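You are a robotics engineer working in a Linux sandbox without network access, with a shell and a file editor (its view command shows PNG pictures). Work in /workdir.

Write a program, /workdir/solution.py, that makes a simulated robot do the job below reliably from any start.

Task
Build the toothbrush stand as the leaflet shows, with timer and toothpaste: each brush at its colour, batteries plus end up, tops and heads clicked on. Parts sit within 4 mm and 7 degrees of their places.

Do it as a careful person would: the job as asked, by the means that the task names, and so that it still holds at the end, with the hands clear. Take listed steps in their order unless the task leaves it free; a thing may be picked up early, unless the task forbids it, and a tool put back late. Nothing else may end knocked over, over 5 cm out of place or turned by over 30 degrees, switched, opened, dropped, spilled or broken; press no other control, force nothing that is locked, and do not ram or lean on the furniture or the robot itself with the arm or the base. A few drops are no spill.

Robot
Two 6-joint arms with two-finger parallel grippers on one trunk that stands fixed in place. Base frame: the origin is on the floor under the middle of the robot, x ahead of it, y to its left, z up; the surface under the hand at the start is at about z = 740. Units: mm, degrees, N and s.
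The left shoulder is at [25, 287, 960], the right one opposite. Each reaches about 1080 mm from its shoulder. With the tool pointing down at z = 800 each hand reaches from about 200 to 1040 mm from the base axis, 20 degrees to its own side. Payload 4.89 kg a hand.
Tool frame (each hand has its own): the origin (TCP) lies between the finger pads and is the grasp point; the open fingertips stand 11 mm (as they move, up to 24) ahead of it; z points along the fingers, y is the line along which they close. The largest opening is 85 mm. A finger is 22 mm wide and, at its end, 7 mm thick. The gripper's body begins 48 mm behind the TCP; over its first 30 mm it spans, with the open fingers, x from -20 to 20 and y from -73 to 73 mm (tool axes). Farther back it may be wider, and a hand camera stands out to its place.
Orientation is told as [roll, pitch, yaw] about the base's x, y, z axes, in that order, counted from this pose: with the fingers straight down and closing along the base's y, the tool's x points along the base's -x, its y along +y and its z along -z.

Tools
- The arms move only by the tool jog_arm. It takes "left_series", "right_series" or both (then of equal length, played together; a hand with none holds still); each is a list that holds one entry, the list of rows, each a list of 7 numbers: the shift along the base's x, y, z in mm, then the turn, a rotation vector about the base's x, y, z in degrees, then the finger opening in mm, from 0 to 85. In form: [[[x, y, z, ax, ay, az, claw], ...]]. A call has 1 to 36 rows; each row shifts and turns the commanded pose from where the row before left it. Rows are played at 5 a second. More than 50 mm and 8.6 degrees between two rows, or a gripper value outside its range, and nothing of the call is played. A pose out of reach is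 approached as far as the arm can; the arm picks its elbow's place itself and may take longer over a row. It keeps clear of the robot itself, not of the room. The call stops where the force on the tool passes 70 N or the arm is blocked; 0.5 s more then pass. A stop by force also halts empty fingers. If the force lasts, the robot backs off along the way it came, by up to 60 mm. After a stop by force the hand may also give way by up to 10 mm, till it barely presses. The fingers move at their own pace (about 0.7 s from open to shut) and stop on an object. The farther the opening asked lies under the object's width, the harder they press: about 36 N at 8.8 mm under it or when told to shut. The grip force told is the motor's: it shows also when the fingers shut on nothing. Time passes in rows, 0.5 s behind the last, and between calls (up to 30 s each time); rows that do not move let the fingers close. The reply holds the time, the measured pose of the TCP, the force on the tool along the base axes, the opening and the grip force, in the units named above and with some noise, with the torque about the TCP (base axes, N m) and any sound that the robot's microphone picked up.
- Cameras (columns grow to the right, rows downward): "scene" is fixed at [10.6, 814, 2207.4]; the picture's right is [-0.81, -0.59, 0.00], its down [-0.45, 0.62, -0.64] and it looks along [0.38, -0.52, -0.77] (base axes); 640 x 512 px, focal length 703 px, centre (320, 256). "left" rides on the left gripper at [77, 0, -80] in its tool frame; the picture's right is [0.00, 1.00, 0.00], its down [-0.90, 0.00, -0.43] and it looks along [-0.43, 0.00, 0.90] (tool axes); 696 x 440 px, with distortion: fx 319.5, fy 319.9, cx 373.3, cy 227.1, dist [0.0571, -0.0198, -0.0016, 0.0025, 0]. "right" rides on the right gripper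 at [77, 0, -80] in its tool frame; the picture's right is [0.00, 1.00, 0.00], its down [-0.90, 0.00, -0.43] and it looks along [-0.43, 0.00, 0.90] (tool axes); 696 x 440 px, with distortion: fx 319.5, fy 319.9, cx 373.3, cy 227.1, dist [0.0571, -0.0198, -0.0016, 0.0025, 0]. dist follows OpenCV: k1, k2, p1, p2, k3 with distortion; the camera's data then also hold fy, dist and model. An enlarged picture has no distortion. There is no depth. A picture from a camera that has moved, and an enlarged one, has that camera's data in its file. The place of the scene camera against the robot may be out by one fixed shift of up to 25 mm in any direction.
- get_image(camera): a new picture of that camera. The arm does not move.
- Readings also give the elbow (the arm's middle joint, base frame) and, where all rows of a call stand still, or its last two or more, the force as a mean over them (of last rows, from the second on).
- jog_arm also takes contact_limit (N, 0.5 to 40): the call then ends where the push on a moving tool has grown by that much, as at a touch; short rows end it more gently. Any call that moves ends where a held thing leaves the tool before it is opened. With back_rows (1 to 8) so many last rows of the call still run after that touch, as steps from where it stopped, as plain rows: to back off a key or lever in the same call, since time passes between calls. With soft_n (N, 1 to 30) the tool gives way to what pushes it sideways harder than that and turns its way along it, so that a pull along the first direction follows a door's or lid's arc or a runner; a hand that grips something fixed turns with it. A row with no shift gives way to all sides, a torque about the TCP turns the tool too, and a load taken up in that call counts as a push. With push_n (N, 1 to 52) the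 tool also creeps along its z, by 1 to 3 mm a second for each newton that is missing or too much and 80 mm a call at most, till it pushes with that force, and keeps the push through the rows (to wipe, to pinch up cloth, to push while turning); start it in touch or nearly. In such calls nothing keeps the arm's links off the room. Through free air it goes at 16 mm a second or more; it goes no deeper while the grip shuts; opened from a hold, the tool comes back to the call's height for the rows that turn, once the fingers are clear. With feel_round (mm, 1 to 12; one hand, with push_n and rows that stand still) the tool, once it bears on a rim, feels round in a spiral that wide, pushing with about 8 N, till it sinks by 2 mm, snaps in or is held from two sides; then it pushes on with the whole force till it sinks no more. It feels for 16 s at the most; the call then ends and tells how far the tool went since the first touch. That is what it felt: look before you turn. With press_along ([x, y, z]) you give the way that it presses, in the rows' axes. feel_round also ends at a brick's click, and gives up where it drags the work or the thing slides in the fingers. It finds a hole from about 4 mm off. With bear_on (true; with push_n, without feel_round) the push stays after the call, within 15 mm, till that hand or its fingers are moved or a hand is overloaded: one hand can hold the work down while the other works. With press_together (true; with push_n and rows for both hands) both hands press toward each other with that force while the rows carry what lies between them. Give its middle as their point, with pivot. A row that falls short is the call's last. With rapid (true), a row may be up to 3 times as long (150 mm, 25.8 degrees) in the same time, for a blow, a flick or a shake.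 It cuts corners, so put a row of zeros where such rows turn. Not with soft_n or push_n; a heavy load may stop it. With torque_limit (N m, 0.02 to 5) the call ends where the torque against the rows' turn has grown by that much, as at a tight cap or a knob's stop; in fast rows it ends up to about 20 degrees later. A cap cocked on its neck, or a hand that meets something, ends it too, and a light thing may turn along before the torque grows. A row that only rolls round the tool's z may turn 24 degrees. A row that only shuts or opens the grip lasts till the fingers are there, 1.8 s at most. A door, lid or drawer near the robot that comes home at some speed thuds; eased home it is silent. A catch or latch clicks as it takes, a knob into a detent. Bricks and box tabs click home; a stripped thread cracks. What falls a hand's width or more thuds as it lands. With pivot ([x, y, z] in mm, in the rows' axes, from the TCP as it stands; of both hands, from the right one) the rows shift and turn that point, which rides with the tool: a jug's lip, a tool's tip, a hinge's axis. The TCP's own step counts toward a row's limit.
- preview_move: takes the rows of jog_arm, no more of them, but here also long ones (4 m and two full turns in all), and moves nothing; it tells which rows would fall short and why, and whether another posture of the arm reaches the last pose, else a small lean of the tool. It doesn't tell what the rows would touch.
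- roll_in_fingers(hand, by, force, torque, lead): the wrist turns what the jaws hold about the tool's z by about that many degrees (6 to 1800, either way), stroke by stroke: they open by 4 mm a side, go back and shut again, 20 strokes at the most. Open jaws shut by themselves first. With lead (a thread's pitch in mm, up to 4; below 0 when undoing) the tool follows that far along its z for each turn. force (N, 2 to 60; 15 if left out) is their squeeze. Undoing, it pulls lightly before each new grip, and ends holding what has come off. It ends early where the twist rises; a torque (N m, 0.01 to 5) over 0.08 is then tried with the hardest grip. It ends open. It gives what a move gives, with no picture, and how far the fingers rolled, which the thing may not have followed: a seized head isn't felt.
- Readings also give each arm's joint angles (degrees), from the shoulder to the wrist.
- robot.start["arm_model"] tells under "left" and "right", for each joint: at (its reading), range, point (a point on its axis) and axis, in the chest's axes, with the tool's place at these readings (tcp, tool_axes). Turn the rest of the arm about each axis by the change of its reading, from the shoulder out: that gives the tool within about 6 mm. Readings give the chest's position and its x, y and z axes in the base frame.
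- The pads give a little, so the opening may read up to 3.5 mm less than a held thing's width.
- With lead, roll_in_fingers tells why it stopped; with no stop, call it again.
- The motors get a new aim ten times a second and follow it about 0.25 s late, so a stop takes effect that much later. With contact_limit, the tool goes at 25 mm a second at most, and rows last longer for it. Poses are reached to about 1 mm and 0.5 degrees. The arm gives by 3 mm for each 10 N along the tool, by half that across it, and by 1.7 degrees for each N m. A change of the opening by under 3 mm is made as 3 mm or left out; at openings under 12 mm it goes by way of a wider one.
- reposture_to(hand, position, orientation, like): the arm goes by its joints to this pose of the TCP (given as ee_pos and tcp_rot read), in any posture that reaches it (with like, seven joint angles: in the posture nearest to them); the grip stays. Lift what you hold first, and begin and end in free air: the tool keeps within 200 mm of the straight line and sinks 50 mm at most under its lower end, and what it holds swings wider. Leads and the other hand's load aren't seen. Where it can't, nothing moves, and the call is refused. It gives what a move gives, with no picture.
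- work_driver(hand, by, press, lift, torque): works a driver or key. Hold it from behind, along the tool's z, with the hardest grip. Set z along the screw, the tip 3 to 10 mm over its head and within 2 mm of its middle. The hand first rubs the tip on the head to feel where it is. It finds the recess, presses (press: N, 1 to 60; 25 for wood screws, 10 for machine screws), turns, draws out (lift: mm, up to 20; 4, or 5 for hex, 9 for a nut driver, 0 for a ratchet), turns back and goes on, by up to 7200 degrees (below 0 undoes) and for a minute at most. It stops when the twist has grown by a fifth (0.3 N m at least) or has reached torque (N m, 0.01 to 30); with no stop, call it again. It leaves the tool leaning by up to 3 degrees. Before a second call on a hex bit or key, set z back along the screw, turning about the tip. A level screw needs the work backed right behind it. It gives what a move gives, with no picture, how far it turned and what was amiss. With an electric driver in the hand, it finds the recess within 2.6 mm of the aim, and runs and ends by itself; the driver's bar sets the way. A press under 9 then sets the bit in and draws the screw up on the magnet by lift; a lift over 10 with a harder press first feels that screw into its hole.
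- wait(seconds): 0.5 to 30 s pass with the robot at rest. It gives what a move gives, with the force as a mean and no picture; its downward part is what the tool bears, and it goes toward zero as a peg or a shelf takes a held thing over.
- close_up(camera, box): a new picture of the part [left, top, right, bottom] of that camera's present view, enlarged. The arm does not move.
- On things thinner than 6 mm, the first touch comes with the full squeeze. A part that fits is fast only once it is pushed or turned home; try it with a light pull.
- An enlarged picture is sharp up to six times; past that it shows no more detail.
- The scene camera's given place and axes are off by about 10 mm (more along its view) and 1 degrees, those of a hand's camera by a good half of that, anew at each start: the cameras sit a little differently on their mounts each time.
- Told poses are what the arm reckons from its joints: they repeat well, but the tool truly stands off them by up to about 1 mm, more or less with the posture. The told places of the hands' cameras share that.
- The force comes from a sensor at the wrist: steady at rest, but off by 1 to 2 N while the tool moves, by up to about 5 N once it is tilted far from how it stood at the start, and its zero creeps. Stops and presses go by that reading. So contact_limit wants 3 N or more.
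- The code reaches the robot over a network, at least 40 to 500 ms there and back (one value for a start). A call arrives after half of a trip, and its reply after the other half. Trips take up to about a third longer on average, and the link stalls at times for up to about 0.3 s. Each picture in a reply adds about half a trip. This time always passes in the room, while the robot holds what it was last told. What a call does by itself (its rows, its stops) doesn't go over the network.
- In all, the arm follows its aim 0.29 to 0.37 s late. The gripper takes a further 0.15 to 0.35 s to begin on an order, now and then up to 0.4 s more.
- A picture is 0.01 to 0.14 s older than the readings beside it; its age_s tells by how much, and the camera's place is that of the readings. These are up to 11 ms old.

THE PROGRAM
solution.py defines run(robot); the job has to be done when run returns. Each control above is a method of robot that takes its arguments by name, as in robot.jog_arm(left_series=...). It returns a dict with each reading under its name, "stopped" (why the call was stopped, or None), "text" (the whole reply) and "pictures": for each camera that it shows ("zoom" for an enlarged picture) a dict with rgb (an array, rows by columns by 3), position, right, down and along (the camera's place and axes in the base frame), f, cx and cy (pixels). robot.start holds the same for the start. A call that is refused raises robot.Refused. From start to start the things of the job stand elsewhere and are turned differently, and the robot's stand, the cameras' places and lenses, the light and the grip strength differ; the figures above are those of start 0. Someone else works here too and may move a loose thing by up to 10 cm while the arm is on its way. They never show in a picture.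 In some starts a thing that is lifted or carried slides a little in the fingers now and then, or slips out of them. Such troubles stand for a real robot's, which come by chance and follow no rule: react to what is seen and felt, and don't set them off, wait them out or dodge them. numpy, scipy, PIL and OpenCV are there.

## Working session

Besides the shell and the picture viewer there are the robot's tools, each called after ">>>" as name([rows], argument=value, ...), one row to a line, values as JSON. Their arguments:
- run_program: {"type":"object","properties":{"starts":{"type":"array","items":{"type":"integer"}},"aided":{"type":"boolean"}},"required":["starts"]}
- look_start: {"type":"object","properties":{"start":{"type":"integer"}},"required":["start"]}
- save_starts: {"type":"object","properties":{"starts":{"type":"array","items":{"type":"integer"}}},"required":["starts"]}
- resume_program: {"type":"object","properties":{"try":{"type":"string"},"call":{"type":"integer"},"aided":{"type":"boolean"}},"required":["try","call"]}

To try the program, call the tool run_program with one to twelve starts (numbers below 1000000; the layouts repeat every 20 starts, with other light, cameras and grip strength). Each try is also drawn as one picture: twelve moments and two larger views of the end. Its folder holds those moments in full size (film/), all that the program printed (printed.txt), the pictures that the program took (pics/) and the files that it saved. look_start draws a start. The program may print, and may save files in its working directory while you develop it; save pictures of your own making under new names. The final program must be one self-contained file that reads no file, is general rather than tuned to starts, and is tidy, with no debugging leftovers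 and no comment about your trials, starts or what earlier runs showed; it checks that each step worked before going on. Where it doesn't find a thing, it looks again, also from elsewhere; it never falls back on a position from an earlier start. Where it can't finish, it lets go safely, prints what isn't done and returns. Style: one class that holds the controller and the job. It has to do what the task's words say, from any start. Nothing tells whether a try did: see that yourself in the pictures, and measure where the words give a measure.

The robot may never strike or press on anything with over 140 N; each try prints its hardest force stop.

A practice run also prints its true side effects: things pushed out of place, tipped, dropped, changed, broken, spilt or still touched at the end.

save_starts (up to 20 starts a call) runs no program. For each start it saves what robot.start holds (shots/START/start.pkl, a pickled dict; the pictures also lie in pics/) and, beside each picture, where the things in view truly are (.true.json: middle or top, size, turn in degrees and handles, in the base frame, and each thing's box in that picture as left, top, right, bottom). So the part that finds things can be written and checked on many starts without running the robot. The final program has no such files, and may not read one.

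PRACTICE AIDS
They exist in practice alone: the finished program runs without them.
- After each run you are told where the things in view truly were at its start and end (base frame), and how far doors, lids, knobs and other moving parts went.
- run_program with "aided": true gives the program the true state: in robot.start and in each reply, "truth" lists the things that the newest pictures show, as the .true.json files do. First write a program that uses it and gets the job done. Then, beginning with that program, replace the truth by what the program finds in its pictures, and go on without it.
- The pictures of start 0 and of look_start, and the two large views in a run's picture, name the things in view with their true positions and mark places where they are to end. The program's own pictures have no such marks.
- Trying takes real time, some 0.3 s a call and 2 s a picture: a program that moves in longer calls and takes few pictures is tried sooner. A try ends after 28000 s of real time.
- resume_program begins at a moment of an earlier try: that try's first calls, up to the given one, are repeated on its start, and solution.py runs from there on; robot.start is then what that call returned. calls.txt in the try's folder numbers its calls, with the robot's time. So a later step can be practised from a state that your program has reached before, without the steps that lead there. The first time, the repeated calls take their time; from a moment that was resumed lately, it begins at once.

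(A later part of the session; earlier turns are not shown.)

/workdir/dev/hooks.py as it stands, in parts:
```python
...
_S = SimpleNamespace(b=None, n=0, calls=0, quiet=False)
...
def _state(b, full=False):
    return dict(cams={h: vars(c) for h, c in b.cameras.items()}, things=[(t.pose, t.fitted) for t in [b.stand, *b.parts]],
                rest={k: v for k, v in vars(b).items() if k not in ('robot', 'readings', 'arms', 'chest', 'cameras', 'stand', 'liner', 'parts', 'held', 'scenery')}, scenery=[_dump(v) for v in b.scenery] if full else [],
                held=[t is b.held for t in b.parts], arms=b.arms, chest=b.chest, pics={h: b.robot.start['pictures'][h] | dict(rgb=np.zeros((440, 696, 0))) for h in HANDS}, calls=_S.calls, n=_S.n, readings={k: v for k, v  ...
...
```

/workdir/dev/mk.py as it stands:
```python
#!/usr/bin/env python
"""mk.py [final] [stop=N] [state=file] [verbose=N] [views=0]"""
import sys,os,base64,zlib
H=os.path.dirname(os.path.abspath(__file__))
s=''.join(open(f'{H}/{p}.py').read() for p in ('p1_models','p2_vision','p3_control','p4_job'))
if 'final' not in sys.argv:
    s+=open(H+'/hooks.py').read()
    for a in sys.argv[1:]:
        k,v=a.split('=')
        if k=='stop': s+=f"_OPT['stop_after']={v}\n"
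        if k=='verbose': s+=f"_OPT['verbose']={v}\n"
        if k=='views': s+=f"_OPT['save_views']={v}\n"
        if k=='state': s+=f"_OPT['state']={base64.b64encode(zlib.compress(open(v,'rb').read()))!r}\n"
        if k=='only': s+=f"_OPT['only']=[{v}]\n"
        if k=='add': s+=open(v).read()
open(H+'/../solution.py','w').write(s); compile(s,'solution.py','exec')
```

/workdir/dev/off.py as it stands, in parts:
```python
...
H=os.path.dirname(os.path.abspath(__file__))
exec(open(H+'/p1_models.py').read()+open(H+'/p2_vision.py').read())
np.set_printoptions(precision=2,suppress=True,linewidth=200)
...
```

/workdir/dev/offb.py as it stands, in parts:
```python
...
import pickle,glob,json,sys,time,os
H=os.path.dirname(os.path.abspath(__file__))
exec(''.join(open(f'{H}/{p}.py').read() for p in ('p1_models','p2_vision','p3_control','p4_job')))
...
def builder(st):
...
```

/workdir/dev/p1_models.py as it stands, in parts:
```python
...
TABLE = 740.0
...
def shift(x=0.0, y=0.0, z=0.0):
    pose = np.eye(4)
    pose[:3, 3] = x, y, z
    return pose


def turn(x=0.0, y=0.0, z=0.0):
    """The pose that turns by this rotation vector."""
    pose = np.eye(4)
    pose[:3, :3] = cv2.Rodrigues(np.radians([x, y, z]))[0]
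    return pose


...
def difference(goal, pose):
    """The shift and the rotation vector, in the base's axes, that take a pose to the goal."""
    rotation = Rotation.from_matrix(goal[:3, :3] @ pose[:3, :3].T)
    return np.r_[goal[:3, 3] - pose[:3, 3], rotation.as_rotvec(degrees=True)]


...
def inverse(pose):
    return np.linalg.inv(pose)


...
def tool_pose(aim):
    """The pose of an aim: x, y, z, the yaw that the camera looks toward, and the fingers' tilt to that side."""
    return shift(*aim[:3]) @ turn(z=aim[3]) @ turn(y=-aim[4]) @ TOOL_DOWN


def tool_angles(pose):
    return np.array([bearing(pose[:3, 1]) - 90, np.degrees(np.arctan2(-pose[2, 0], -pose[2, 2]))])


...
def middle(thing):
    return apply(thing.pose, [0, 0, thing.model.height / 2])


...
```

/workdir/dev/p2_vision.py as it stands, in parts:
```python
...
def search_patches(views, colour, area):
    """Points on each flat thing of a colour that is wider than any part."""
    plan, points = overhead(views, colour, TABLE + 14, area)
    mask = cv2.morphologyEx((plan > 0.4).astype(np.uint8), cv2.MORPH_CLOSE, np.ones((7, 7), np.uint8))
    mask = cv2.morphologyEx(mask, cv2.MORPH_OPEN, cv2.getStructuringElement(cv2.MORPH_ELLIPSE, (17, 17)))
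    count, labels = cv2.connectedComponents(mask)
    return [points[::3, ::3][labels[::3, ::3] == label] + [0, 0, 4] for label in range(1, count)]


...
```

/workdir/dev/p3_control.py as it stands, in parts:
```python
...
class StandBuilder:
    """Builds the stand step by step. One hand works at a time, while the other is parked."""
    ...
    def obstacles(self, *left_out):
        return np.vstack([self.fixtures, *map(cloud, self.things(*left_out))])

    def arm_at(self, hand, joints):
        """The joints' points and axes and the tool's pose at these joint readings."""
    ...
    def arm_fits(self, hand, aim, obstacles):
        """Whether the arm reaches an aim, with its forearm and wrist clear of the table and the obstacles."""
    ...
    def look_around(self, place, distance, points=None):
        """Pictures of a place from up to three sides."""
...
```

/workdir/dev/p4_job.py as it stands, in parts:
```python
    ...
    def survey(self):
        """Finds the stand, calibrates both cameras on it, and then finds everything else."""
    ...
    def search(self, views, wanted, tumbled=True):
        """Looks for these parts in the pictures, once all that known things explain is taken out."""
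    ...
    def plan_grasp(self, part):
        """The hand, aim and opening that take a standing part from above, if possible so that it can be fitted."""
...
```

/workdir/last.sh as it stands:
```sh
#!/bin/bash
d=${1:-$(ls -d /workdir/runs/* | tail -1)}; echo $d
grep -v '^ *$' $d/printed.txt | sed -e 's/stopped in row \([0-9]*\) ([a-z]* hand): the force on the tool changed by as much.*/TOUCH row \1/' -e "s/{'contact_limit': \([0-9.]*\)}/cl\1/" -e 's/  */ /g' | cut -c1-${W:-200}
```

View /tmp/m.png

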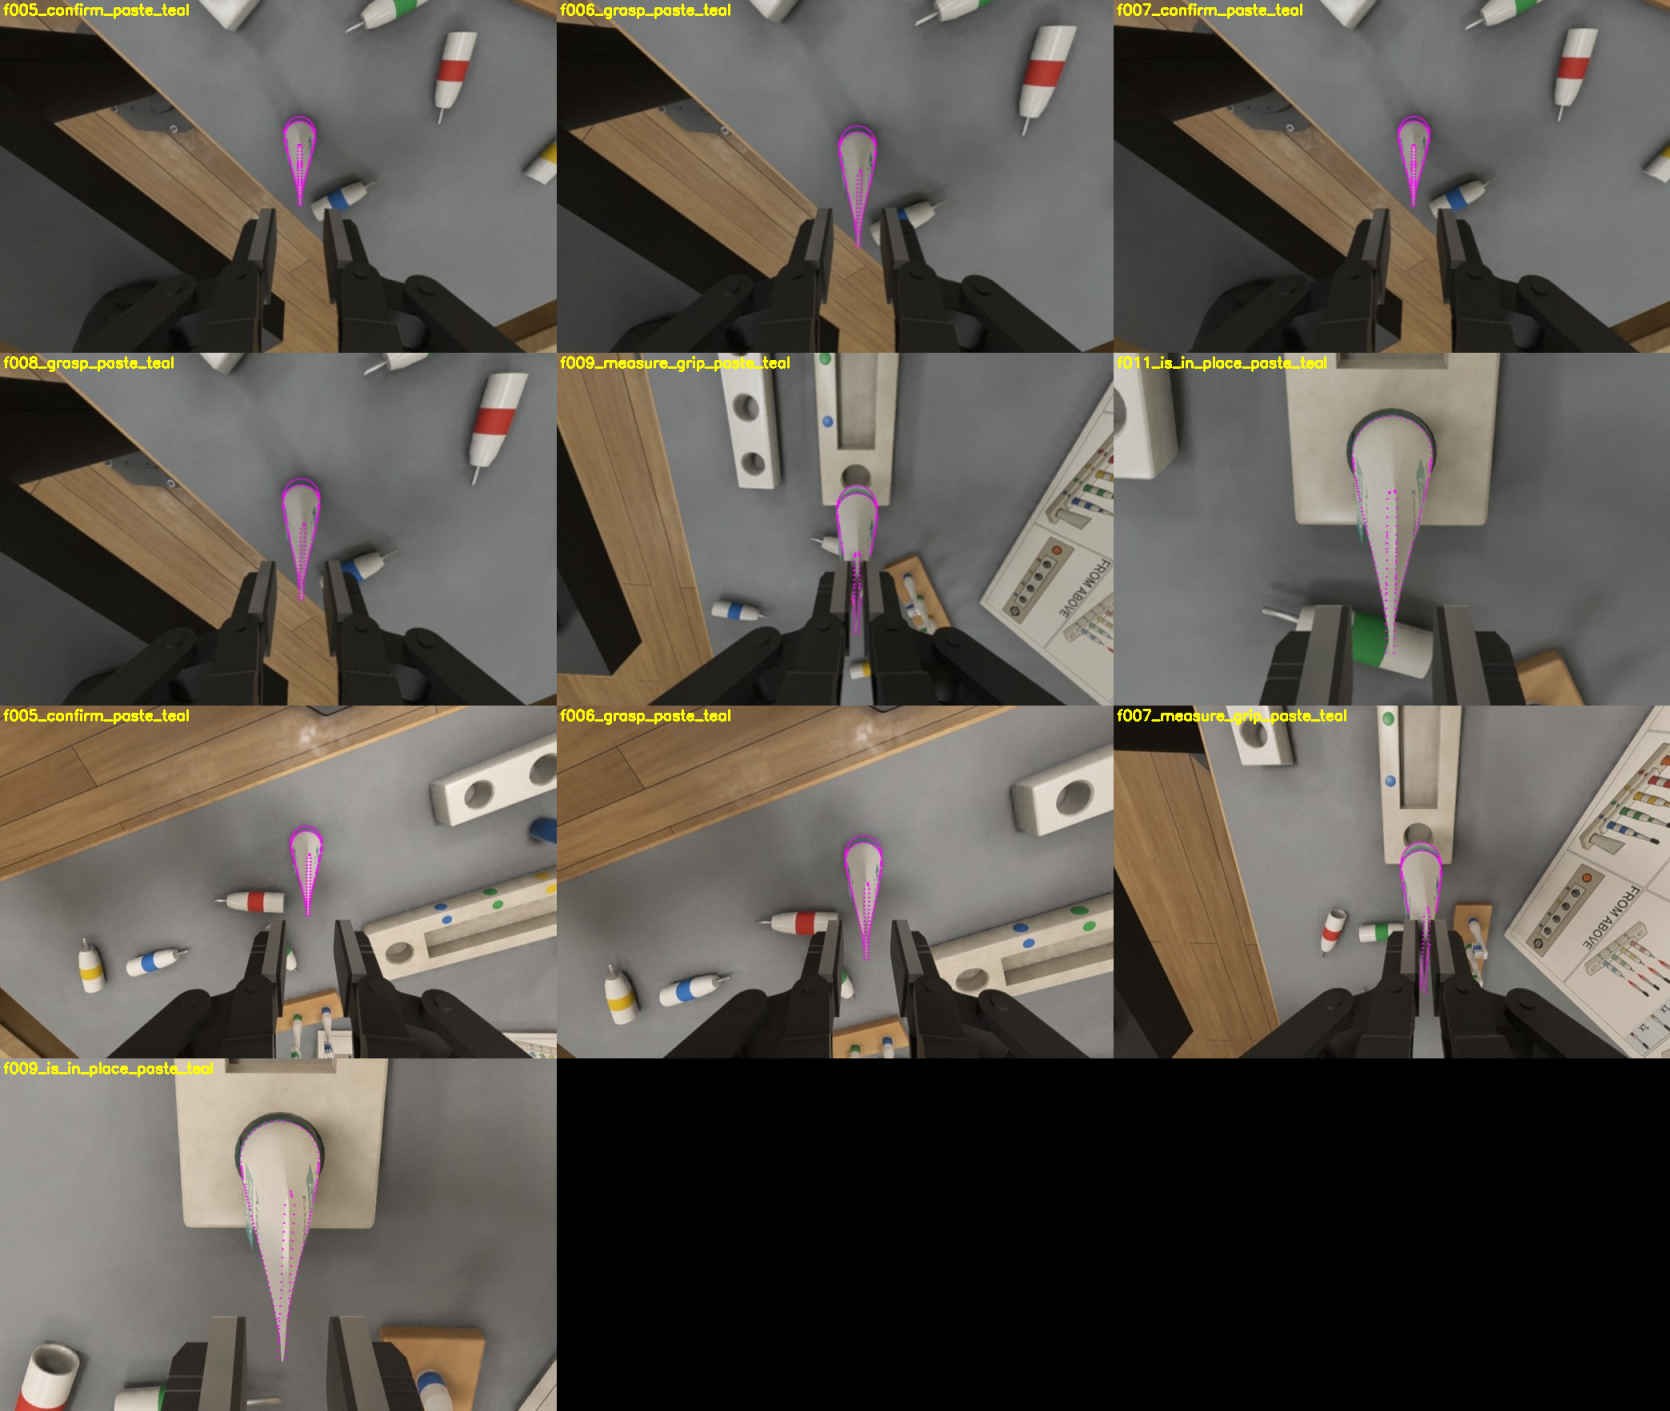

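```bash
cd /workdir; W=330 ./last.sh runs/025_start104 | awk '/== take paste/{f=1} f' | head -8; cd dev; python mk.py views=0
```

```text
== take paste teal call 86 t 178.5 wall 161
 f005_confirm_paste_teal share 0.77 moved [-0.01 0.04 0. -0. -0. 0.21] at [ 360.35 -362.1 740. ] vs truth [-0.65 -1.1 0. ] yaw 49.0/49.0 tilt 0.0/0
 f006_grasp_paste_teal share 0.60 moved [ 0.34 0.18 0.13 0.21 0.05 -0.69] at [ 360.69 -361.92 740.13] vs truth [-0.25 -1.14 0.13] yaw 48.3/49.0 tilt 0.2/0
 #94 t198.6 r n5 d[ 0. 0. -23.18] cl8.0 -> [360.5, -362.6, 869.5] [0.0, 0.0, -131.0] F[-0.2, -0.5, 0.5] o22.7/0.2 
 #95 t200.4 r n1 d[0. 0. 0.] -> [360.5, -362.6, 869.5] [0.1, 0.0, -131.0] F[0.0, -0.6, 0.5] o6.7/36.3 
 #96 t202.2 r n13 d[148.58 130.79 107.99] -> [381.6, -343.4, 900.2] [0.1, -0.2, -124.4] F[-0.2, -0.3, 0.0] o0.0/28.9 stopped in row 5 (right hand): the held thing left the tool; the commanded pose is now the meas
the paste: it slipped out of the fingers
 found past tea 357,-360
```

>>> run_program(starts=[7,104,0,19], aided=true)

```text
start 7: the program ran to its end; ended at 1059 s after 551 calls; force stops 0; side effects: none; picture: runs/026_start7/film.png
truly, at the start (base frame, mm): stone stand middle [543.0, -55.0, 753.0], turned -90.0 degrees; white liner middle [379.0, -28.0, 756.0], turned -90.0 degrees; red brush barrel middle [688.0, -19.0, 769.0], turned 149.0 degrees; brush battery middle [530.0, 347.0, 765.0], turned 41.0 degrees; yellow brush barrel middle [648.0, 119.0, 769.0], turned -72.0 degrees; brush battery middle [496.0, 281.0, 765.0], turned -15.0 degrees; green brush barrel middle [471.0, 387.0, 769.0], turned -7.0 degrees; brush battery middle [709.0, 359.0, 765.0], turned -92.0 degrees; blue brush barrel middle [370.0, 212.0, 769.0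], turned -3.0 degrees; brush battery middle [662.0, 404.0, 765.0], turned 52.0 degrees; sand timer middle [438.0, 51.0, 782.0], turned 34.0 degrees; mint toothpaste middle [410.0, -198.0, 800.0], turned 25.0 degrees; red motor top middle [441.0, -335.0, 751.0], turned -156.0 degrees; red brush head middle [672.0, -440.0, 789.0], turned -106.0 degrees; yellow motor top middle [435.0, -410.0, 751.0], turned -174.0 degrees; yellow brush head middle [684.0, -397.0, 789.0], turned -106.0 degrees
truly, at the end (base frame, mm): stone stand middle [543.0, -55.0, 753.0], turned -90.0 degrees; white liner middle [544.0, -55.0, 762.0], turned -90.0 degrees; red brush barrel middle [544.0, 28.0, 779.0], turned 147.0 degrees; brush battery middle [544.0, -137.0, 795.0], turned 45.0 degrees; yellow brush barrel middle [544.0, -28.0, 779.0], turned -120.0 degrees; brush battery middle [544.0, -83.0, 795.0], turned -14.0 degrees; green brush barrel middle [544.0, -82.0, 779.0], turned 50.0 degrees; brush battery middle [544.0, 28.0, 795.0], turned -93.0 degrees; blue brush barrel middle [544.0, -137.0, 779.0], turned -45.0 degrees; brush battery middle [544.0, -27.0, 795.0], turned 34.0 degrees; sand timer middle [543.0, 88.0, 788.0], turned -27.0 degrees; mint toothpaste middle [544.0, -198.0, 806.0], turned 89.0 degrees; red motor top middle [544.0, 28.0, 842.0], turned 148.0 degrees; red brush head middle [541.0, 28.0, 902.0], turned -90.0 degrees; yellow motor top middle [544.0, -28.0, 842.0], turned 80.0 degrees; yellow brush head middle [542.0, -28.0, 902.0], turned -90.0 degrees

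start 104: the program ran to its end; ended at 1329 s after 634 calls; force stops 0; side effects: none; picture: runs/026_start104/film.png
truly, at the start (base frame, mm): stone stand middle [497.0, -89.0, 753.0], turned -86.0 degrees; white liner middle [393.0, -140.0, 756.0], turned 92.0 degrees; red brush barrel middle [623.0, 387.0, 769.0], turned 53.0 degrees; brush battery middle [514.0, 298.0, 765.0], turned -164.0 degrees; yellow brush barrel middle [756.0, 159.0, 769.0], turned 149.0 degrees; brush battery middle [400.0, 252.0, 765.0], turned -70.0 degrees; green brush barrel middle [323.0, -58.0, 769.0], turned -166.0 degrees; brush battery middle [609.0, -13.0, 765.0], turned -67.0 degrees; blue brush barrel middle [702.0, 200.0, 769.0], turned 77.0 degrees; brush battery middle [653.0, 1.0, 765.0], turned -106.0 degrees; sand timer middle [533.0, 246.0, 782.0], turned 108.0 degrees; mint toothpaste middle [361.0, -361.0, 800.0], turned 49.0 degrees; red motor top middle [505.0, -419.0, 751.0], turned -133.0 degrees; red brush head middle [660.0, -481.0, 789.0], turned -58.0 degrees; yellow motor top middle [568.0, -564.0, 751.0], turned 21.0 degrees; yellow brush head middle [637.0, -444.0, 789.0], turned -58.0 degrees
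truly, at the end (base frame, mm): stone stand middle [497.0, -89.0, 753.0], turned -86.0 degrees; white liner middle [498.0, -89.0, 762.0], turned 94.0 degrees; red brush barrel middle [492.0, -7.0, 779.0], turned 56.0 degrees; brush battery middle [503.0, -172.0, 795.0], turned -112.0 degrees; yellow brush barrel middle [496.0, -62.0, 779.0], turned 108.0 degrees; green brush barrel middle [500.0, -117.0, 779.0], turned 152.0 degrees; brush battery middle [496.0, -62.0, 795.0], turned -70.0 degrees; blue brush barrel middle [503.0, -172.0, 779.0], turned 37.0 degrees; brush battery middle [492.0, -7.0, 795.0], turned -71.0 degrees; sand timer middle [533.0, 246.0, 782.0], turned 108.0 degrees; mint toothpaste middle [361.0, -361.0, 800.0], turned 49.0 degrees; red motor top middle [492.0, -7.0, 842.0], turned -124.0 degrees; red brush head middle [490.0, -7.0, 902.0], turned -86.0 degrees; yellow motor top middle [496.0, -62.0, 842.0], turned 139.0 degrees; yellow brush head middle [493.0, -62.0, 902.0], turned -85.0 degrees; green motor top middle [500.0, -117.0, 842.0], turned -40.0 degrees

start 0: the program ran to its end; ended at 1323 s after 785 calls; force stops 0; side effects: none; picture: runs/026_start0/film.png
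truly, at the start (base frame, mm): stone stand middle [695.0, -113.0, 753.0], turned 62.0 degrees; white liner middle [525.0, -223.0, 756.0], turned -92.0 degrees; red brush barrel middle [810.0, 176.0, 769.0], turned 23.0 degrees; brush battery middle [562.0, 144.0, 765.0], turned -78.0 degrees; yellow brush barrel middle [486.0, -49.0, 769.0], turned 40.0 degrees; brush battery middle [540.0, 74.0, 765.0], turned -106.0 degrees; green brush barrel middle [635.0, 174.0, 769.0], turned -92.0 degrees; brush battery middle [677.0, 164.0, 765.0], turned -66.0 degrees; blue brush barrel middle [890.0, 264.0, 769.0], turned -35.0 degrees; brush battery middle [620.0, 253.0, 765.0], turned -13.0 degrees; sand timer middle [584.0, 206.0, 782.0], turned -143.0 degrees; mint toothpaste middle [525.0, -445.0, 800.0], turned 151.0 degrees; red motor top middle [593.0, -391.0, 751.0], turned 89.0 degrees; red brush head middle [810.0, -526.0, 789.0], turned -71.0 degrees; yellow motor top middle [664.0, -637.0, 751.0], turned -134.0 degrees; yellow brush head middle [796.0, -484.0, 789.0], turned -71.0 degrees
truly, at the end (base frame, mm): stone stand middle [695.0, -113.0, 753.0], turned 62.0 degrees; white liner middle [695.0, -112.0, 762.0], turned -118.0 degrees; red brush barrel middle [810.0, 176.0, 769.0], turned 23.0 degrees; brush battery middle [562.0, 144.0, 765.0], turned -78.0 degrees; yellow brush barrel middle [486.0, -49.0, 769.0], turned 40.0 degrees; brush battery middle [540.0, 74.0, 765.0], turned -106.0 degrees; green brush barrel middle [635.0, 174.0, 769.0], turned -92.0 degrees; brush battery middle [677.0, 164.0, 765.0], turned -66.0 degrees; blue brush barrel middle [890.0, 264.0, 769.0], turned -35.0 degrees; brush battery middle [620.0, 253.0, 765.0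], turned -13.0 degrees; sand timer middle [584.0, 206.0, 782.0], turned -143.0 degrees; mint toothpaste middle [525.0, -445.0, 800.0], turned 151.0 degrees; red motor top middle [593.0, -391.0, 751.0], turned 89.0 degrees; red brush head middle [810.0, -526.0, 789.0], turned -71.0 degrees; yellow motor top middle [664.0, -637.0, 751.0], turned -134.0 degrees; yellow brush head middle [796.0, -484.0, 789.0], turned -71.0 degrees

start 19: the program ran to its end; ended at 530 s after 274 calls; force stops 0; side effects: none; picture: runs/026_start19/film.png
truly, at the start (base frame, mm): stone stand middle [680.0, -149.0, 753.0], turned 93.0 degrees; white liner middle [505.0, -210.0, 756.0], turned 102.0 degrees; red brush barrel middle [502.0, -61.0, 769.0], turned 149.0 degrees; brush battery middle [699.0, 342.0, 765.0], turned -96.0 degrees; yellow brush barrel middle [579.0, 137.0, 769.0], turned 155.0 degrees; brush battery middle [585.0, 221.0, 765.0], turned -146.0 degrees; green brush barrel middle [816.0, -146.0, 769.0], turned -84.0 degrees; brush battery middle [759.0, 103.0, 765.0], turned -113.0 degrees; blue brush barrel middle [779.0, -99.0, 769.0], turned -163.0 degrees; brush battery middle [581.0, 75.0, 765.0], turned -81.0 degrees; sand timer middle [519.0, 19.0, 782.0], turned -78.0 degrees; mint toothpaste middle [434.0, -421.0, 800.0], turned 3.0 degrees; red motor top middle [604.0, -479.0, 751.0], turned -159.0 degrees; red brush head middle [750.0, -555.0, 789.0], turned -103.0 degrees; yellow motor top middle [514.0, -561.0, 751.0], turned 11.0 degrees; yellow brush head middle [761.0, -512.0, 789.0], turned -103.0 degrees
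truly, at the end (base frame, mm): stone stand middle [680.0, -149.0, 753.0], turned 93.0 degrees; white liner middle [680.0, -149.0, 762.0], turned 93.0 degrees; red brush barrel middle [683.0, -231.0, 779.0], turned 151.0 degrees; brush battery middle [698.0, 344.0, 765.0], turned -103.0 degrees; yellow brush barrel middle [680.0, -176.0, 779.0], turned 112.0 degrees; brush battery middle [585.0, 221.0, 765.0], turned -146.0 degrees; green brush barrel middle [678.0, -121.0, 779.0], turned -125.0 degrees; brush battery middle [759.0, 103.0, 765.0], turned -113.0 degrees; blue brush barrel middle [675.0, -66.0, 779.0], turned 155.0 degrees; brush battery middle [581.0, 75.0, 765.0], turned -81.0 degrees; sand timer middle [519.0, 19.0, 782.0], turned -78.0 degrees; mint toothpaste middle [434.0, -421.0, 800.0], turned 3.0 degrees; red motor top middle [604.0, -479.0, 751.0], turned -159.0 degrees; red brush head middle [750.0, -555.0, 789.0], turned -103.0 degrees; yellow motor top middle [514.0, -561.0, 751.0], turned 11.0 degrees; yellow brush head middle [761.0, -512.0, 789.0], turned -103.0 degrees
```

```bash
cd /workdir; cat > brief.sh <<'E'
#!/bin/bash
# troubles of runs, with the line of the take they belong to
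for d in "$@"; do echo "### $d"; grep -v '^ *$' $d/printed.txt | grep -v '^   #' | grep -v '^  grip' | grep -v '^  f[0-9]' | grep -v '^  calibrate' | awk '/^== take/{t=$0; next} /INSERT/{ins=ins " " substr($2,1,2) $5; next} /found line/{if ($0 ~ /NONE/) print; next} {if(t!=""){print t; t=""} print}  END{print "INS" ins}' | cut -c1-${W:-200}; done
E
chmod +x brief.sh; ./brief.sh runs/026_*
```

```text
### runs/026_start0
  found line  524,-222; barr red NONE; barr yel 486,-49; barr gre 635,174; barr blu 891,264; batt pur 562,144; batt pur 677,164; batt pur 540,73; batt pur 620,252; top red 594,-391L; top yel 665,-636L
== take liner None call 51 t 93.4 wall 84
  found barr red NONE
  found barr red NONE
  found barr red 1042,440
== take barrel red call 152 t 278.1 wall 225
the red barrel: there is no room to take it
  found barr red NONE
  found barr red NONE
  found barr red NONE
  found barr red 1039,449
== take barrel red call 231 t 408.1 wall 309
the red barrel: there is no room to take it
  found barr red NONE
  found barr red NONE
  found barr red NONE
  found barr red 1040,438
== take barrel red call 310 t 537.6 wall 389
the red barrel: there is no room to take it
  found barr red NONE
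  found barr red NONE
  found barr red NONE
  found barr red 1029,435
== take barrel red call 389 t 667.3 wall 476
the red barrel: there is no room to take it
  found barr red NONE
  found barr red NONE
  found barr red NONE
  found barr red 1034,446
== take barrel red call 468 t 797.5 wall 573
the red barrel: there is no room to take it
  found barr red NONE
  found barr red NONE
  found barr red NONE
  found barr red 1038,435
== take barrel red call 547 t 927.4 wall 667
the red barrel: there is no room to take it
  found barr red NONE
  found barr red NONE
  found barr red NONE
  found barr red 1038,446
== take barrel red call 626 t 1057.8 wall 763
the red barrel: there is no room to take it
  found barr red NONE
  found barr red NONE
  found barr red NONE
  found barr red 1037,449
== take barrel red call 705 t 1188.0 wall 862
the red barrel: there is no room to take it
  found barr red NONE
  found barr red NONE
  found barr red NONE
  found barr red NONE
Stopped: the red barrel was not found
Not done: the red barrel, the yellow barrel, the green barrel, the blue barrel, the battery of the red brush, the battery of the yellow brush, the battery of the green brush, the battery of the blue b
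wall 973 
INS li-0.4
### runs/026_start104
== take top red call 245 t 485.1 wall 413
the red top: the right arm has no clear way
  found top red 448,-622L
== take top blue call 395 t 820.1 wall 789
the blue top: the right arm has no clear way
  found top blu 444,-507L
== take head red call 464 t 966.8 wall 959
the red head: it is not where it was seen
  found head red 662,-480; head yel NONE; head gre NONE; head blu NONE
== take head green call 518 t 1091.4 wall 1119
the green head: it slipped out of the fingers
  found head gre NONE; head blu NONE
  found head gre NONE
  found head gre NONE
  found head gre NONE
Stopped: the green head was not found
Not done: the green head, the blue head, the timer, the paste
wall 1333 
INS li-0.2 ba0.5 ba0.5 ba0.4 ba0.9 ba-0.2 ba0.3 ba-0.1 ba0.4 to-5.0 to-1.0 to-5.2 to0.9 he2.5 he0.5
### runs/026_start19
== take battery purple call 151 t 313.2 wall 277
the battery of the red brush: there is no room for the hand at its place
the battery of the red brush: there is no room for the hand at its place
  found batt pur 700,344
== take battery purple call 178 t 363.6 wall 312
the battery of the red brush: there is no room for the hand at its place
the battery of the red brush: there is no room for the hand at its place
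  found batt pur 699,343
== take battery purple call 204 t 407.9 wall 345
the battery of the red brush: there is no room for the hand at its place
the battery of the red brush: there is no room for the hand at its place
  found batt pur 699,344
== take battery purple call 230 t 452.6 wall 378
the battery of the red brush: there is no room for the hand at its place
the battery of the red brush: there is no room for the hand at its place
  found batt pur 699,344
== take battery purple call 256 t 496.2 wall 411
the battery of the red brush: there is no room for the hand at its place
the battery of the red brush: there is no room for the hand at its place
Stopped: the battery of the red brush could not be fitted
Not done: the battery of the red brush, the battery of the yellow brush, the battery of the green brush, the battery of the blue brush, the red top, the yellow top, the green top, the blue top, the re
wall 437 
INS li-0.7 ba-0.3 ba-0.6 ba-0.2 ba-0.3
### runs/026_start7
== take paste teal call 521 t 995.6 wall 1093
The stand is complete.
wall 1150 
INS li0.2 ba-1.6 ba-0.0 ba0.4 ba0.3 ba0.2 ba0.0 ba0.0 ba-0.2 to-1.6 to-1.8 to-4.5 to-4.9 he2.3 he0.2 he0.3 he0.1 ti-2.6 pa2.8
```

```bash
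cd /workdir; cat > /tmp/h.py <<'E'
exec(open('/workdir/dev/offb.py').read().replace("os.path.dirname(os.path.abspath(__file__))","'/workdir/dev'"))
E
cat > /tmp/t3.py <<'E'
exec(open('/tmp/h.py').read())
b=builder('/workdir/runs/026_start0/state_51.pkl')
for d in b.decoys: print(d.min(0),d.max(0),len(d))
b=builder('/workdir/runs/026_start19/state_151.pkl')
p=b.parts[5]
hand,aim,op=b.plan_grasp(p); print(hand,aim,op)
grip=inverse(tool_pose(aim))@p.pose
goal=b.goal(p); print(goal[:3,3])
for yaw in range(-180,180,30):
    pose=shift(z=7.5)@goal@turn(z=yaw)@inverse(grip); a=np.r_[pose[:3,3],tool_angles(pose)]
    res=[]
    for up in (0,40,TABLE+200-a[2]):
        a2=a+[0,0,up,0,0]; res.append(b.arm_fits('left',a2,b.obstacles(p,p.host)))
    print(a,res)
def dbg(b,hand,aim,obstacles):
    self=b
    joints = np.array(self.arms[hand]["at"], float)
    home = self.arm_at(hand, joints)[2]
    start = np.r_[home[:3, 3], tool_angles(home)]
    for share in (0.2, 0.4, 0.6, 0.8, 1, 1, 1, 1):
        points, axes, pose = self.arm_at(hand, joints)
        miss = difference(tool_pose(start + share * (aim - start)), pose)
        slopes = np.c_[np.radians(np.cross(axes, pose[:3, 3] - points)), axes].T
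        joints += np.clip(np.linalg.lstsq(slopes, miss, rcond=1e-4)[0], -60, 60)
    spots = np.vstack([np.linspace(points[3], points[4], 6), points[5:]])
    gaps = np.linalg.norm(obstacles - spots[:, None], axis=-1).min(1, initial=np.inf)
    print(joints,miss,gaps,spots[:,2]-TABLE)
dbg(b,'left',np.r_[a[:3],0,0],b.obstacles(p,p.host))
print(b.arms['left']['range'], b.fixtures.min(0), b.fixtures.max(0))
E
python /tmp/t3.py; ls runs/026_start0/pics | grep png | sort -n | head -12
```

```text
[ 901.   -300.22  743.  ] [1093.79  152.79 1004.  ] 651
[804. 162. 740.] [852. 216. 762.] 192
[948. 342. 740.] [1020.  504.  762.] 1440
left [700.59 341.81 796.54   0.     0.  ] 30.2
[ 681.74 -231.11  770.48]
[ 681.74 -231.11  834.52  -87.1    -0.  ] [True, True, False]
[ 681.74 -231.11  834.52  -57.1    -0.  ] [True, True, False]
[ 681.74 -231.11  834.52  -27.1    -0.  ] [True, True, False]
[ 681.74 -231.11  834.52    2.9    -0.  ] [True, True, False]
[ 681.74 -231.11  834.52   32.9    -0.  ] [True, True, False]
[ 681.74 -231.11  834.52   62.9    -0.  ] [True, True, False]
[ 681.74 -231.11  834.52 -267.1    -0.  ] [False, False, False]
[ 681.74 -231.11  834.52 -237.1    -0.  ] [False, False, False]
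[ 681.74 -231.11  834.52 -207.1    -0.  ] [True, True, False]
[ 681.74 -231.11  834.52 -177.1    -0.  ] [True, True, False]
[ 681.74 -231.11  834.52 -147.1    -0.  ] [True, True, False]
[ 681.74 -231.11  834.52 -117.1    -0.  ] [True, True, False]
[37.77 70.02 -0.   24.17 94.19 90.   37.76] [ 0.01 -0.01  0.   -0.   -0.    0.  ] [344.11 301.   273.4  264.69 275.7  268.14 277.15 174.19] [365.21 359.46 353.72 347.98 342.23 336.49 336.49 236.52]
[[-170.0, 170.0], [-95.0, 112.0], [0.0, 0.0], [2.0, 164.0], [-66.0, 273.0], [-170.0, 170.0], [-175.0, 175.0]] [ 666. -576.  743.] [1022.91  498.   1004.  ]
000_left.png
000_right.png
000_scene.png
005_zoom.png
009_zoom.png
012_zoom.png
016_zoom.png
021_zoom.png
025_zoom.png
029_zoom.png
032_zoom.png
036_zoom.png
```

```bash
cd /workdir; W=230 ./last.sh runs/026_start104 | awk '/== take top red/{f=1} /== take top yellow/{f=0} f' | head -22;  W=230 ./last.sh runs/026_start104 | awk '/== take head red/{f=1} f' | grep -v '^ grip' | head -44; grep 'found line' runs/026_start104/printed.txt
```

```text
== take top red call 245 t 485.1 wall 413
 f045_judge_top_red share 0.88 moved [-0.1 0.12 0.92 0.59 -0.57 0.35] at [ 533.04 -388.98 752.42] vs truth [ 0.03 -0.58 0.1 ] yaw 47.0/-133.0 tilt 91.8/91
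 f046_grasp_top_red share 0.95 moved [-0.05 -0.48 0.22 0.09 -0.08 -0.13] at [ 532.98 -389.46 752.64] vs truth [-0.09 -0.99 0.23] yaw 46.9/-133.0 tilt 91.9/91
 #261 t524.9 r n6 d[ 0. 0. -30.03] cl8.0 -> [511.5, -412.1, 768.2] [-0.1, 45.1, -132.6] F[0.7, 0.6, -1.7] o39.2/0.1 
 #262 t526.8 r n1 d[0. 0. 0.] -> [511.5, -412.1, 768.2] [-0.1, 45.0, -132.6] F[0.7, 0.4, -1.5] o22.7/36.6 
the red top: the right arm has no clear way
 #265 t540.9 r n27 d[ 0. 0. -39.9] cl4.0 -> [437.2, -619.9, 768.7] [0.2, 44.1, 0.2] F[-1.3, -0.2, 2.0] o22.7/37.0 TOUCH row 19
 #266 t542.4 r n1 d[0. 0. 0.] -> [437.2, -620.0, 768.7] [0.1, 44.1, 0.2] F[-1.7, -0.4, 1.5] o38.4/0.1 
 found top red 448,-622L
== take top red call 276 t 560.0 wall 481
 f047_judge_top_red share 0.92 moved [ 0.11 -0.09 0.32 -0.01 -0.04 -0.16] at [ 406.25 -622.17 751.96] vs truth [-0.26 0.04 0.18] yaw 179.2/-85.0 tilt 91.1/91
 f048_grasp_top_red share 0.94 moved [ 0.17 0.06 0.44 -0. 0.27 0.08] at [ 406.41 -622.1 752.4 ] vs truth [-0.1 0.16 0.43] yaw 179.5/-85.0 tilt 91.3/91
 #289 t586.9 r n6 d[ 0. 0. -30.15] cl8.0 -> [437.7, -621.7, 768.2] [0.1, 44.7, 0.2] F[-1.6, -0.6, 1.5] o39.2/0.1 
 #290 t588.4 r n1 d[0. 0. 0.] -> [437.7, -621.7, 768.3] [0.1, 44.7, 0.2] F[-1.7, -0.5, 1.9] o22.7/37.0 
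 f049_measure_grip_top_red share 0.86 moved [-0.61 0.38 0.31 -0.04 0.08 0.01] at [ 446.79 -622.09 791.01] vs truth [-1.08 0.06 0.51] yaw 29.7/-140.0 tilt 0.3/0
 grip True [10.88 0.22 33.28] axis [-41.48 0.16 -39.53] x [-39.53 -0.05 41.48]
 #295 t601.1 r n17 d[ 0. 0. -24.74] cl4.0 -> [432.7, -630.9, 771.2] [0.0, -46.2, 29.7] F[0.6, -0.2, -1.6] o22.7/37.0 TOUCH row 9
 #296 t602.7 r n1 d[0. 0. 0.] -> [432.7, -630.9, 771.2] [0.0, -46.2, 29.7] F[0.4, -0.1, -1.6] o38.9/0.1 
 f050_confirm_top_red share 0.79 moved [-0.01 0. -0. -0. -0. 0. ] at [ 447.72 -622.11 740. ] vs truth [-0.28 -0.11 0.5 ] yaw 29.7/-140.0 tilt 0.0/0
 f051_grasp_top_red share 0.76 moved [ 0.41 -0.09 0.05 -0.08 0.07 -0. ] at [ 448.13 -622.19 740.05] vs truth [ 0.18 -0.13 0.55] yaw 29.7/-140.0 tilt 0.1/0
 #304 t618.5 r n15 d[ 0. 0. -74.91] cl8.0 -> [448.1, -622.0, 780.2] [0.4, -0.1, 0.1] F[-0.5, -0.7, 0.6] o38.9/0.1 
 #305 t620.3 r n1 d[0. 0. 0.] -> [448.2, -622.0, 780.3] [0.4, -0.2, 0.1] F[-0.5, -0.7, 0.7] o22.7/36.6 
== take head red call 464 t 966.8 wall 959
 f081_confirm_head_red share 0.29 moved [-0.49 -0.04 -0. -0. 0. -0.56] at [ 658.55 -492.66 752. ] vs truth [ -1.45 -11.66 -0. ] yaw 80.5/-58.0 tilt 0.0/0
the red head: it is not where it was seen
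 found head red 662,-480; head yel NONE; head gre NONE; head blu NONE
== take head red call 479 t 1006.1 wall 998
 f082_confirm_head_red share 0.65 moved [-1.82 -1.73 -0. 0. 0. -0.45] at [ 662.28 -479.53 753.7 ] vs truth [2.28 1.47 1.7 ] yaw -55.1/-58.0 tilt 0.0/0
 f083_grasp_head_red share 0.59 moved [ 2.18 1.31 0.27 0.08 -0.34 -0.04] at [ 664.46 -478.22 753.97] vs truth [4.24 2.73 1.97] yaw -55.1/-58.0 tilt 0.3/0
 #486 t1022.3 r n7 d[ 0. 0. -33.99] cl8.0 -> [662.2, -479.9, 825.7] [0.1, 0.0, 35.0] F[-0.4, -0.7, 0.6] o26.3/0.1 
 #487 t1024.1 r n1 d[0. 0. 0.] -> [662.2, -479.9, 825.7] [0.1, 0.0, 35.0] F[-0.2, -0.7, 0.8] o10.4/37.3 
 f084_measure_grip_head_red share 0.97 moved [-1. -0.21 -0.09 0. -0. 0. ] at [489.83 -8. 936.1 ] vs truth [1.95 0.14 2.1 ] yaw -85.5/-86.0 tilt 0.3/0
 f085_measure_both_top_red share 0.79 moved [ 0.13 -0.36 0. -0. 0. -0. ] at [491.12 -7.36 799.45] vs truth [ 0.12 -0.36 -1.05] yaw -85.5/-124.0 tilt 0.0/0
 #493 t1040.9 r n21 d[ 0. 0. -25.9] cl8.0 -> [491.7, -7.2, 944.5] [0.2, -0.1, 4.5] F[-0.1, -0.7, 1.0] o10.4/37.2 TOUCH row 18
 #494 t1044.7 r n17 d[ 0. 0. -32.95] cl40.0 -> [492.8, -6.7, 939.0] [0.2, -0.2, 4.5] F[-0.3, -0.3, 2.5] o10.4/36.4 heard: snap TOUCH row 15
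 INSERT head red left 2.5 True
 #495 t1046.3 r n1 d[0. 0. 0.] -> [492.0, -7.4, 937.9] [0.2, -0.1, 4.5] F[-0.2, -0.5, 0.2] o19.9/0.1 
 f086_is_in_place_head_red share 0.78 moved [ 1.11 0.29 0. 0. -0. 1.91] at [492.23 -7.07 864.45] vs truth [ 2.23 -0.07 -0.55] yaw -83.6/-86.0 tilt 0.0/0
== take head yellow call 498 t 1049.2 wall 1059
 f087_confirm_head_yellow share 0.56 moved [ 0.05 -0.03 0. -0. -0. -0.57] at [ 641.42 -440.92 752. ] vs truth [4.42 3.08 0. ] yaw -62.1/-58.0 tilt 0.0/0
 f088_grasp_head_yellow share 0.51 moved [ 0.76 -0.14 0.12 0.07 -0.13 0.01] at [ 642.18 -441.06 752.12] vs truth [5.1 2.89 0.12] yaw -62.1/-58.0 tilt 0.2/0
 #506 t1065.5 r n7 d[ 0. 0. -33.75] cl8.0 -> [641.2, -441.3, 824.4] [0.1, 0.3, 28.0] F[-0.2, -0.6, 0.9] o26.9/0.1 
 #507 t1067.1 r n1 d[0. 0. 0.] -> [641.3, -441.3, 824.4] [0.1, 0.3, 28.0] F[-0.3, -1.0, 1.0] o10.4/37.0 
 f089_measure_grip_head_yellow share 0.92 moved [-2.82 -0.29 -0.03 -0.03 0.49 0. ] at [492.6 -62.67 935.77] vs truth [ 2.78 0.34 -0.23] yaw -85.1/-86.0 tilt 0.3/0
 f090_measure_both_top_yellow share 0.76 moved [-0.07 0.39 0. 0. 0. -0. ] at [495.36 -61.77 799.33] vs truth [ 0.36 0.22 -1.17] yaw -85.5/139.0 tilt 0.0/0
 #513 t1082.5 r n21 d[ 0. 0. -25.96] cl8.0 -> [498.4, -61.4, 948.7] [0.0, 0.2, 4.8] F[-0.4, -0.6, 1.7] o10.4/37.1 TOUCH row 15
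 #514 t1087.0 r n19 d[ 0. 0. -36.95] cl40.0 -> [498.8, -61.3, 937.2] [0.2, 0.0, 4.8] F[-0.2, -0.6, 3.2] o10.4/37.6 heard: snap TOUCH row 18
 INSERT head yellow left 0.5 True
 #515 t1088.6 r n1 d[0. 0. 0.] -> [498.5, -62.1, 936.3] [0.0, 0.4, 4.8] F[0.4, -1.0, 0.2] o20.7/0.0 
 f091_is_in_place_head_yellow share 0.78 moved [ 0.63 0.2 0. 0. -0. 1.7 ] at [495.99 -61.58 864.33] vs truth [ 2.99 0.42 -0.67] yaw -83.8/-85.0 tilt 0.0/0
== take head green call 518 t 1091.4 wall 1119
 f092_confirm_head_green share 0.61 moved [-2.27 -1.45 -0. 0. 0. -2.97] at [ 616.35 -404.85 752. ] 
 f093_grasp_head_green share 0.54 moved [ 2.28 1.76 0.29 0.21 -0.21 0.08] at [ 618.63 -403.1 752.29] 
 #525 t1105.1 r n7 d[ 0. 0. -33.93] cl8.0 -> [616.7, -405.4, 824.4] [0.0, 0.3, 32.9] F[0.4, -0.6, 0.7] o26.9/0.0 
 #526 t1106.9 r n1 d[0. 0. 0.] -> [616.6, -405.4, 824.5] [0.0, 0.3, 32.9] F[0.2, -0.7, 1.0] o10.4/36.4 
 #527 t1109.1 r n21 d[-116.71 287.6 184.2 ] -> [616.3, -405.3, 956.9] [0.0, 0.2, 32.9] F[-0.3, -0.8, 0.4] o0.0/29.4 stopped in row 6 (right hand): the held thing left the tool; the commanded pose is now the meas
the green head: it slipped out of the fingers
 found head gre NONE; head blu NONE
 found head gre NONE
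 found head gre NONE
 found head gre NONE
Stopped: the green head was not found
Not done: the green head, the blue head, the timer, the paste
wall 1333 
  found line  392,-140; barr red 623,387; barr yel 757,159; barr gre 323,-58; barr blu 702,200; batt pur 653,1; batt pur 609,-13; batt pur 400,252; batt pur 514,298; top red 505,-420L; top yel 568,-565L; top gre 494,-328L; top blu 352,-456L; head red 663,-480; head yel 639,-443; head gre 616,-405; head blu 593,-368; time ora 533,246; past tea 361,-361
```

View /workdir/runs/026_start104/film.png

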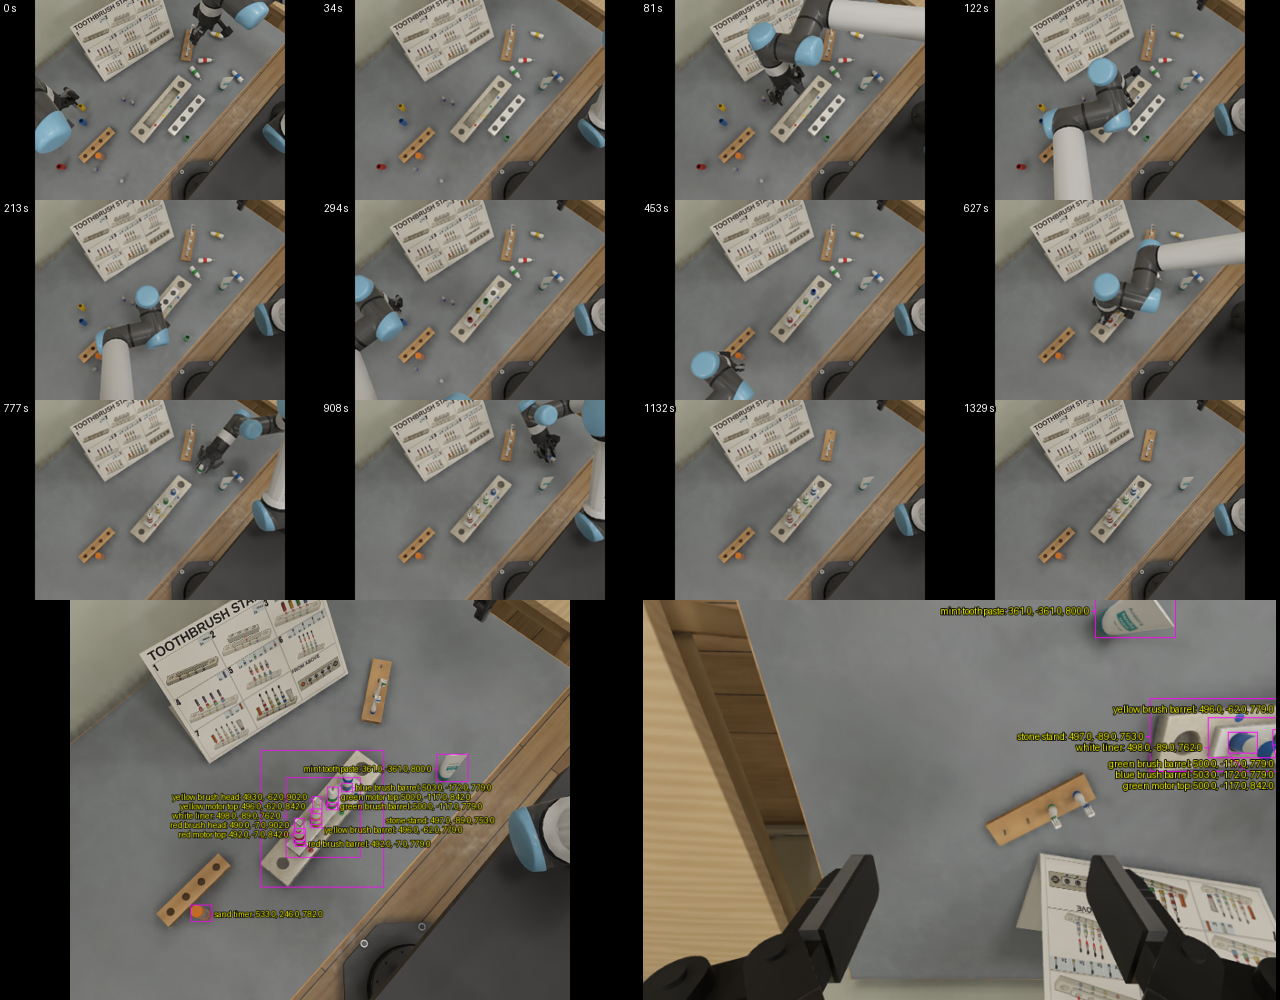

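```bash
cd /workdir/dev; python - <<'E'
s=open('p2_vision.py').read()
a='''    count, labels = cv2.connectedComponents(mask)
    return [points[::3, ::3][labels[::3, ::3] == label] + [0, 0, 4] for label in range(1, count)]
'''
b='''    count, labels, stats, _ = cv2.connectedComponentsWithStats(mask)
    return [points[::3, ::3][labels[::3, ::3] == label] + [0, 0, 4] for label in range(1, count)
            if stats[label, cv2.CC_STAT_AREA] > 800]
'''
assert a in s; s=s.replace(a,b); open('p2_vision.py','w').write(s)
E
cat > /tmp/add2.py <<'E'
def _build2(s):
    s.survey()
    _pk.dump(_state(s), open(f'state_{_S.calls}.pkl', 'wb'))
    old = [p.pose for p in s.parts]
    for k in (14, 15):
        p = s.parts[k]
        if old[k] is None: continue
        views = s.look_around(np.r_[middle(p)[:2], TABLE + 20], 340)
        s.search(views, s.parts[13:17])
        for q, o in zip(s.parts, old): q.pose = o
StandBuilder.build = _build2
E
python mk.py add=/tmp/add2.py; cat t_search.py; for f in ../runs/*/search_*.pkl; do echo $f; done | cut -d/ -f3 | sort | uniq -c
```

```text
"""evaluate the survey search on saved calibrated surveys: t_search.py [close] files..."""
import sys,os
exec(open(os.path.dirname(os.path.abspath(__file__))+'/offb.py').read())
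args=[a for a in sys.argv[1:] if a.endswith('pkl')]
if not args:
    args=[sorted(glob.glob(d+'/search_*.pkl'),key=lambda f:int(f.split('_')[-1][:-4]))[0] for d in sorted(glob.glob('/workdir/runs/020_*')+glob.glob('/workdir/runs/019_*')+['/workdir/runs/014_start2','/workdir/runs/009_start7']) if glob.glob(d+'/search_*.pkl')]
if 'odd' in sys.argv: args=args[1::2]
if 'even' in sys.argv: args=args[::2]
_sp=search_part; log=[]
def search_part(*a,**k):
    r=_sp(*a,**k); log.append((a[1],r[0])); return r
for f in args:
    d=pickle.load(open(f,'rb')); b=builder(d['state'])
    views=[vw(v,b.cameras[v['hand']]) for v in d['views']+(d.get('close',[]) if 'close' in sys.argv else [])]
    t=time.time(); log.clear()
    b.map_room(views); b.search(views,b.parts,False)
    out=[]
    for p in b.parts:
        sc='/'.join('%.2f'%s for q,s in log if q is p)
        cand=[x for x in d['truth'] if p.kind in x['name'] and (p.colour not in COLOURS or p.colour in x['name'])]
        if p.pose is None: e='NONE'
        elif cand:
            x=min(cand,key=lambda x:np.linalg.norm(middle(p)-x['centre'])); e=np.linalg.norm(middle(p)-x['centre'])
            e='' if e<4.5 else '!%.0f'%e
            if p.kind in('head','paste','liner'):
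                y=wrap(bearing(p.pose[:3,0])-x['yaw']); y=y if p.kind=='head' else wrap(2*y)/2
                e+='' if abs(y)<8 else '!y%.0f'%y
        else: e=''
        out.append(f"{p.kind[:2]}{(p.colour or ' ')[0]}{sc}{'L' if p.pose is not None and lean(p.pose)>20 else ''}{e}")
    print(f.split('/')[-2],'%.0fs'%(time.time()-t),' '.join(out),flush=True)
      1 009_start7
      5 013_start7
      1 014_start2
      5 015_start2
      6 017_start2
      6 018_start2
      1 019_start5
      2 019_start6
      1 020_start101
      3 020_start104
      1 020_start109
      3 020_start110
      2 020_start112
      5 020_start113
      5 020_start115
      1 020_start116
     29 021_start2
     29 021_start5
      1 022_start5
      1 025_start101
      2 025_start104
      1 025_start109
      1 025_start113
```

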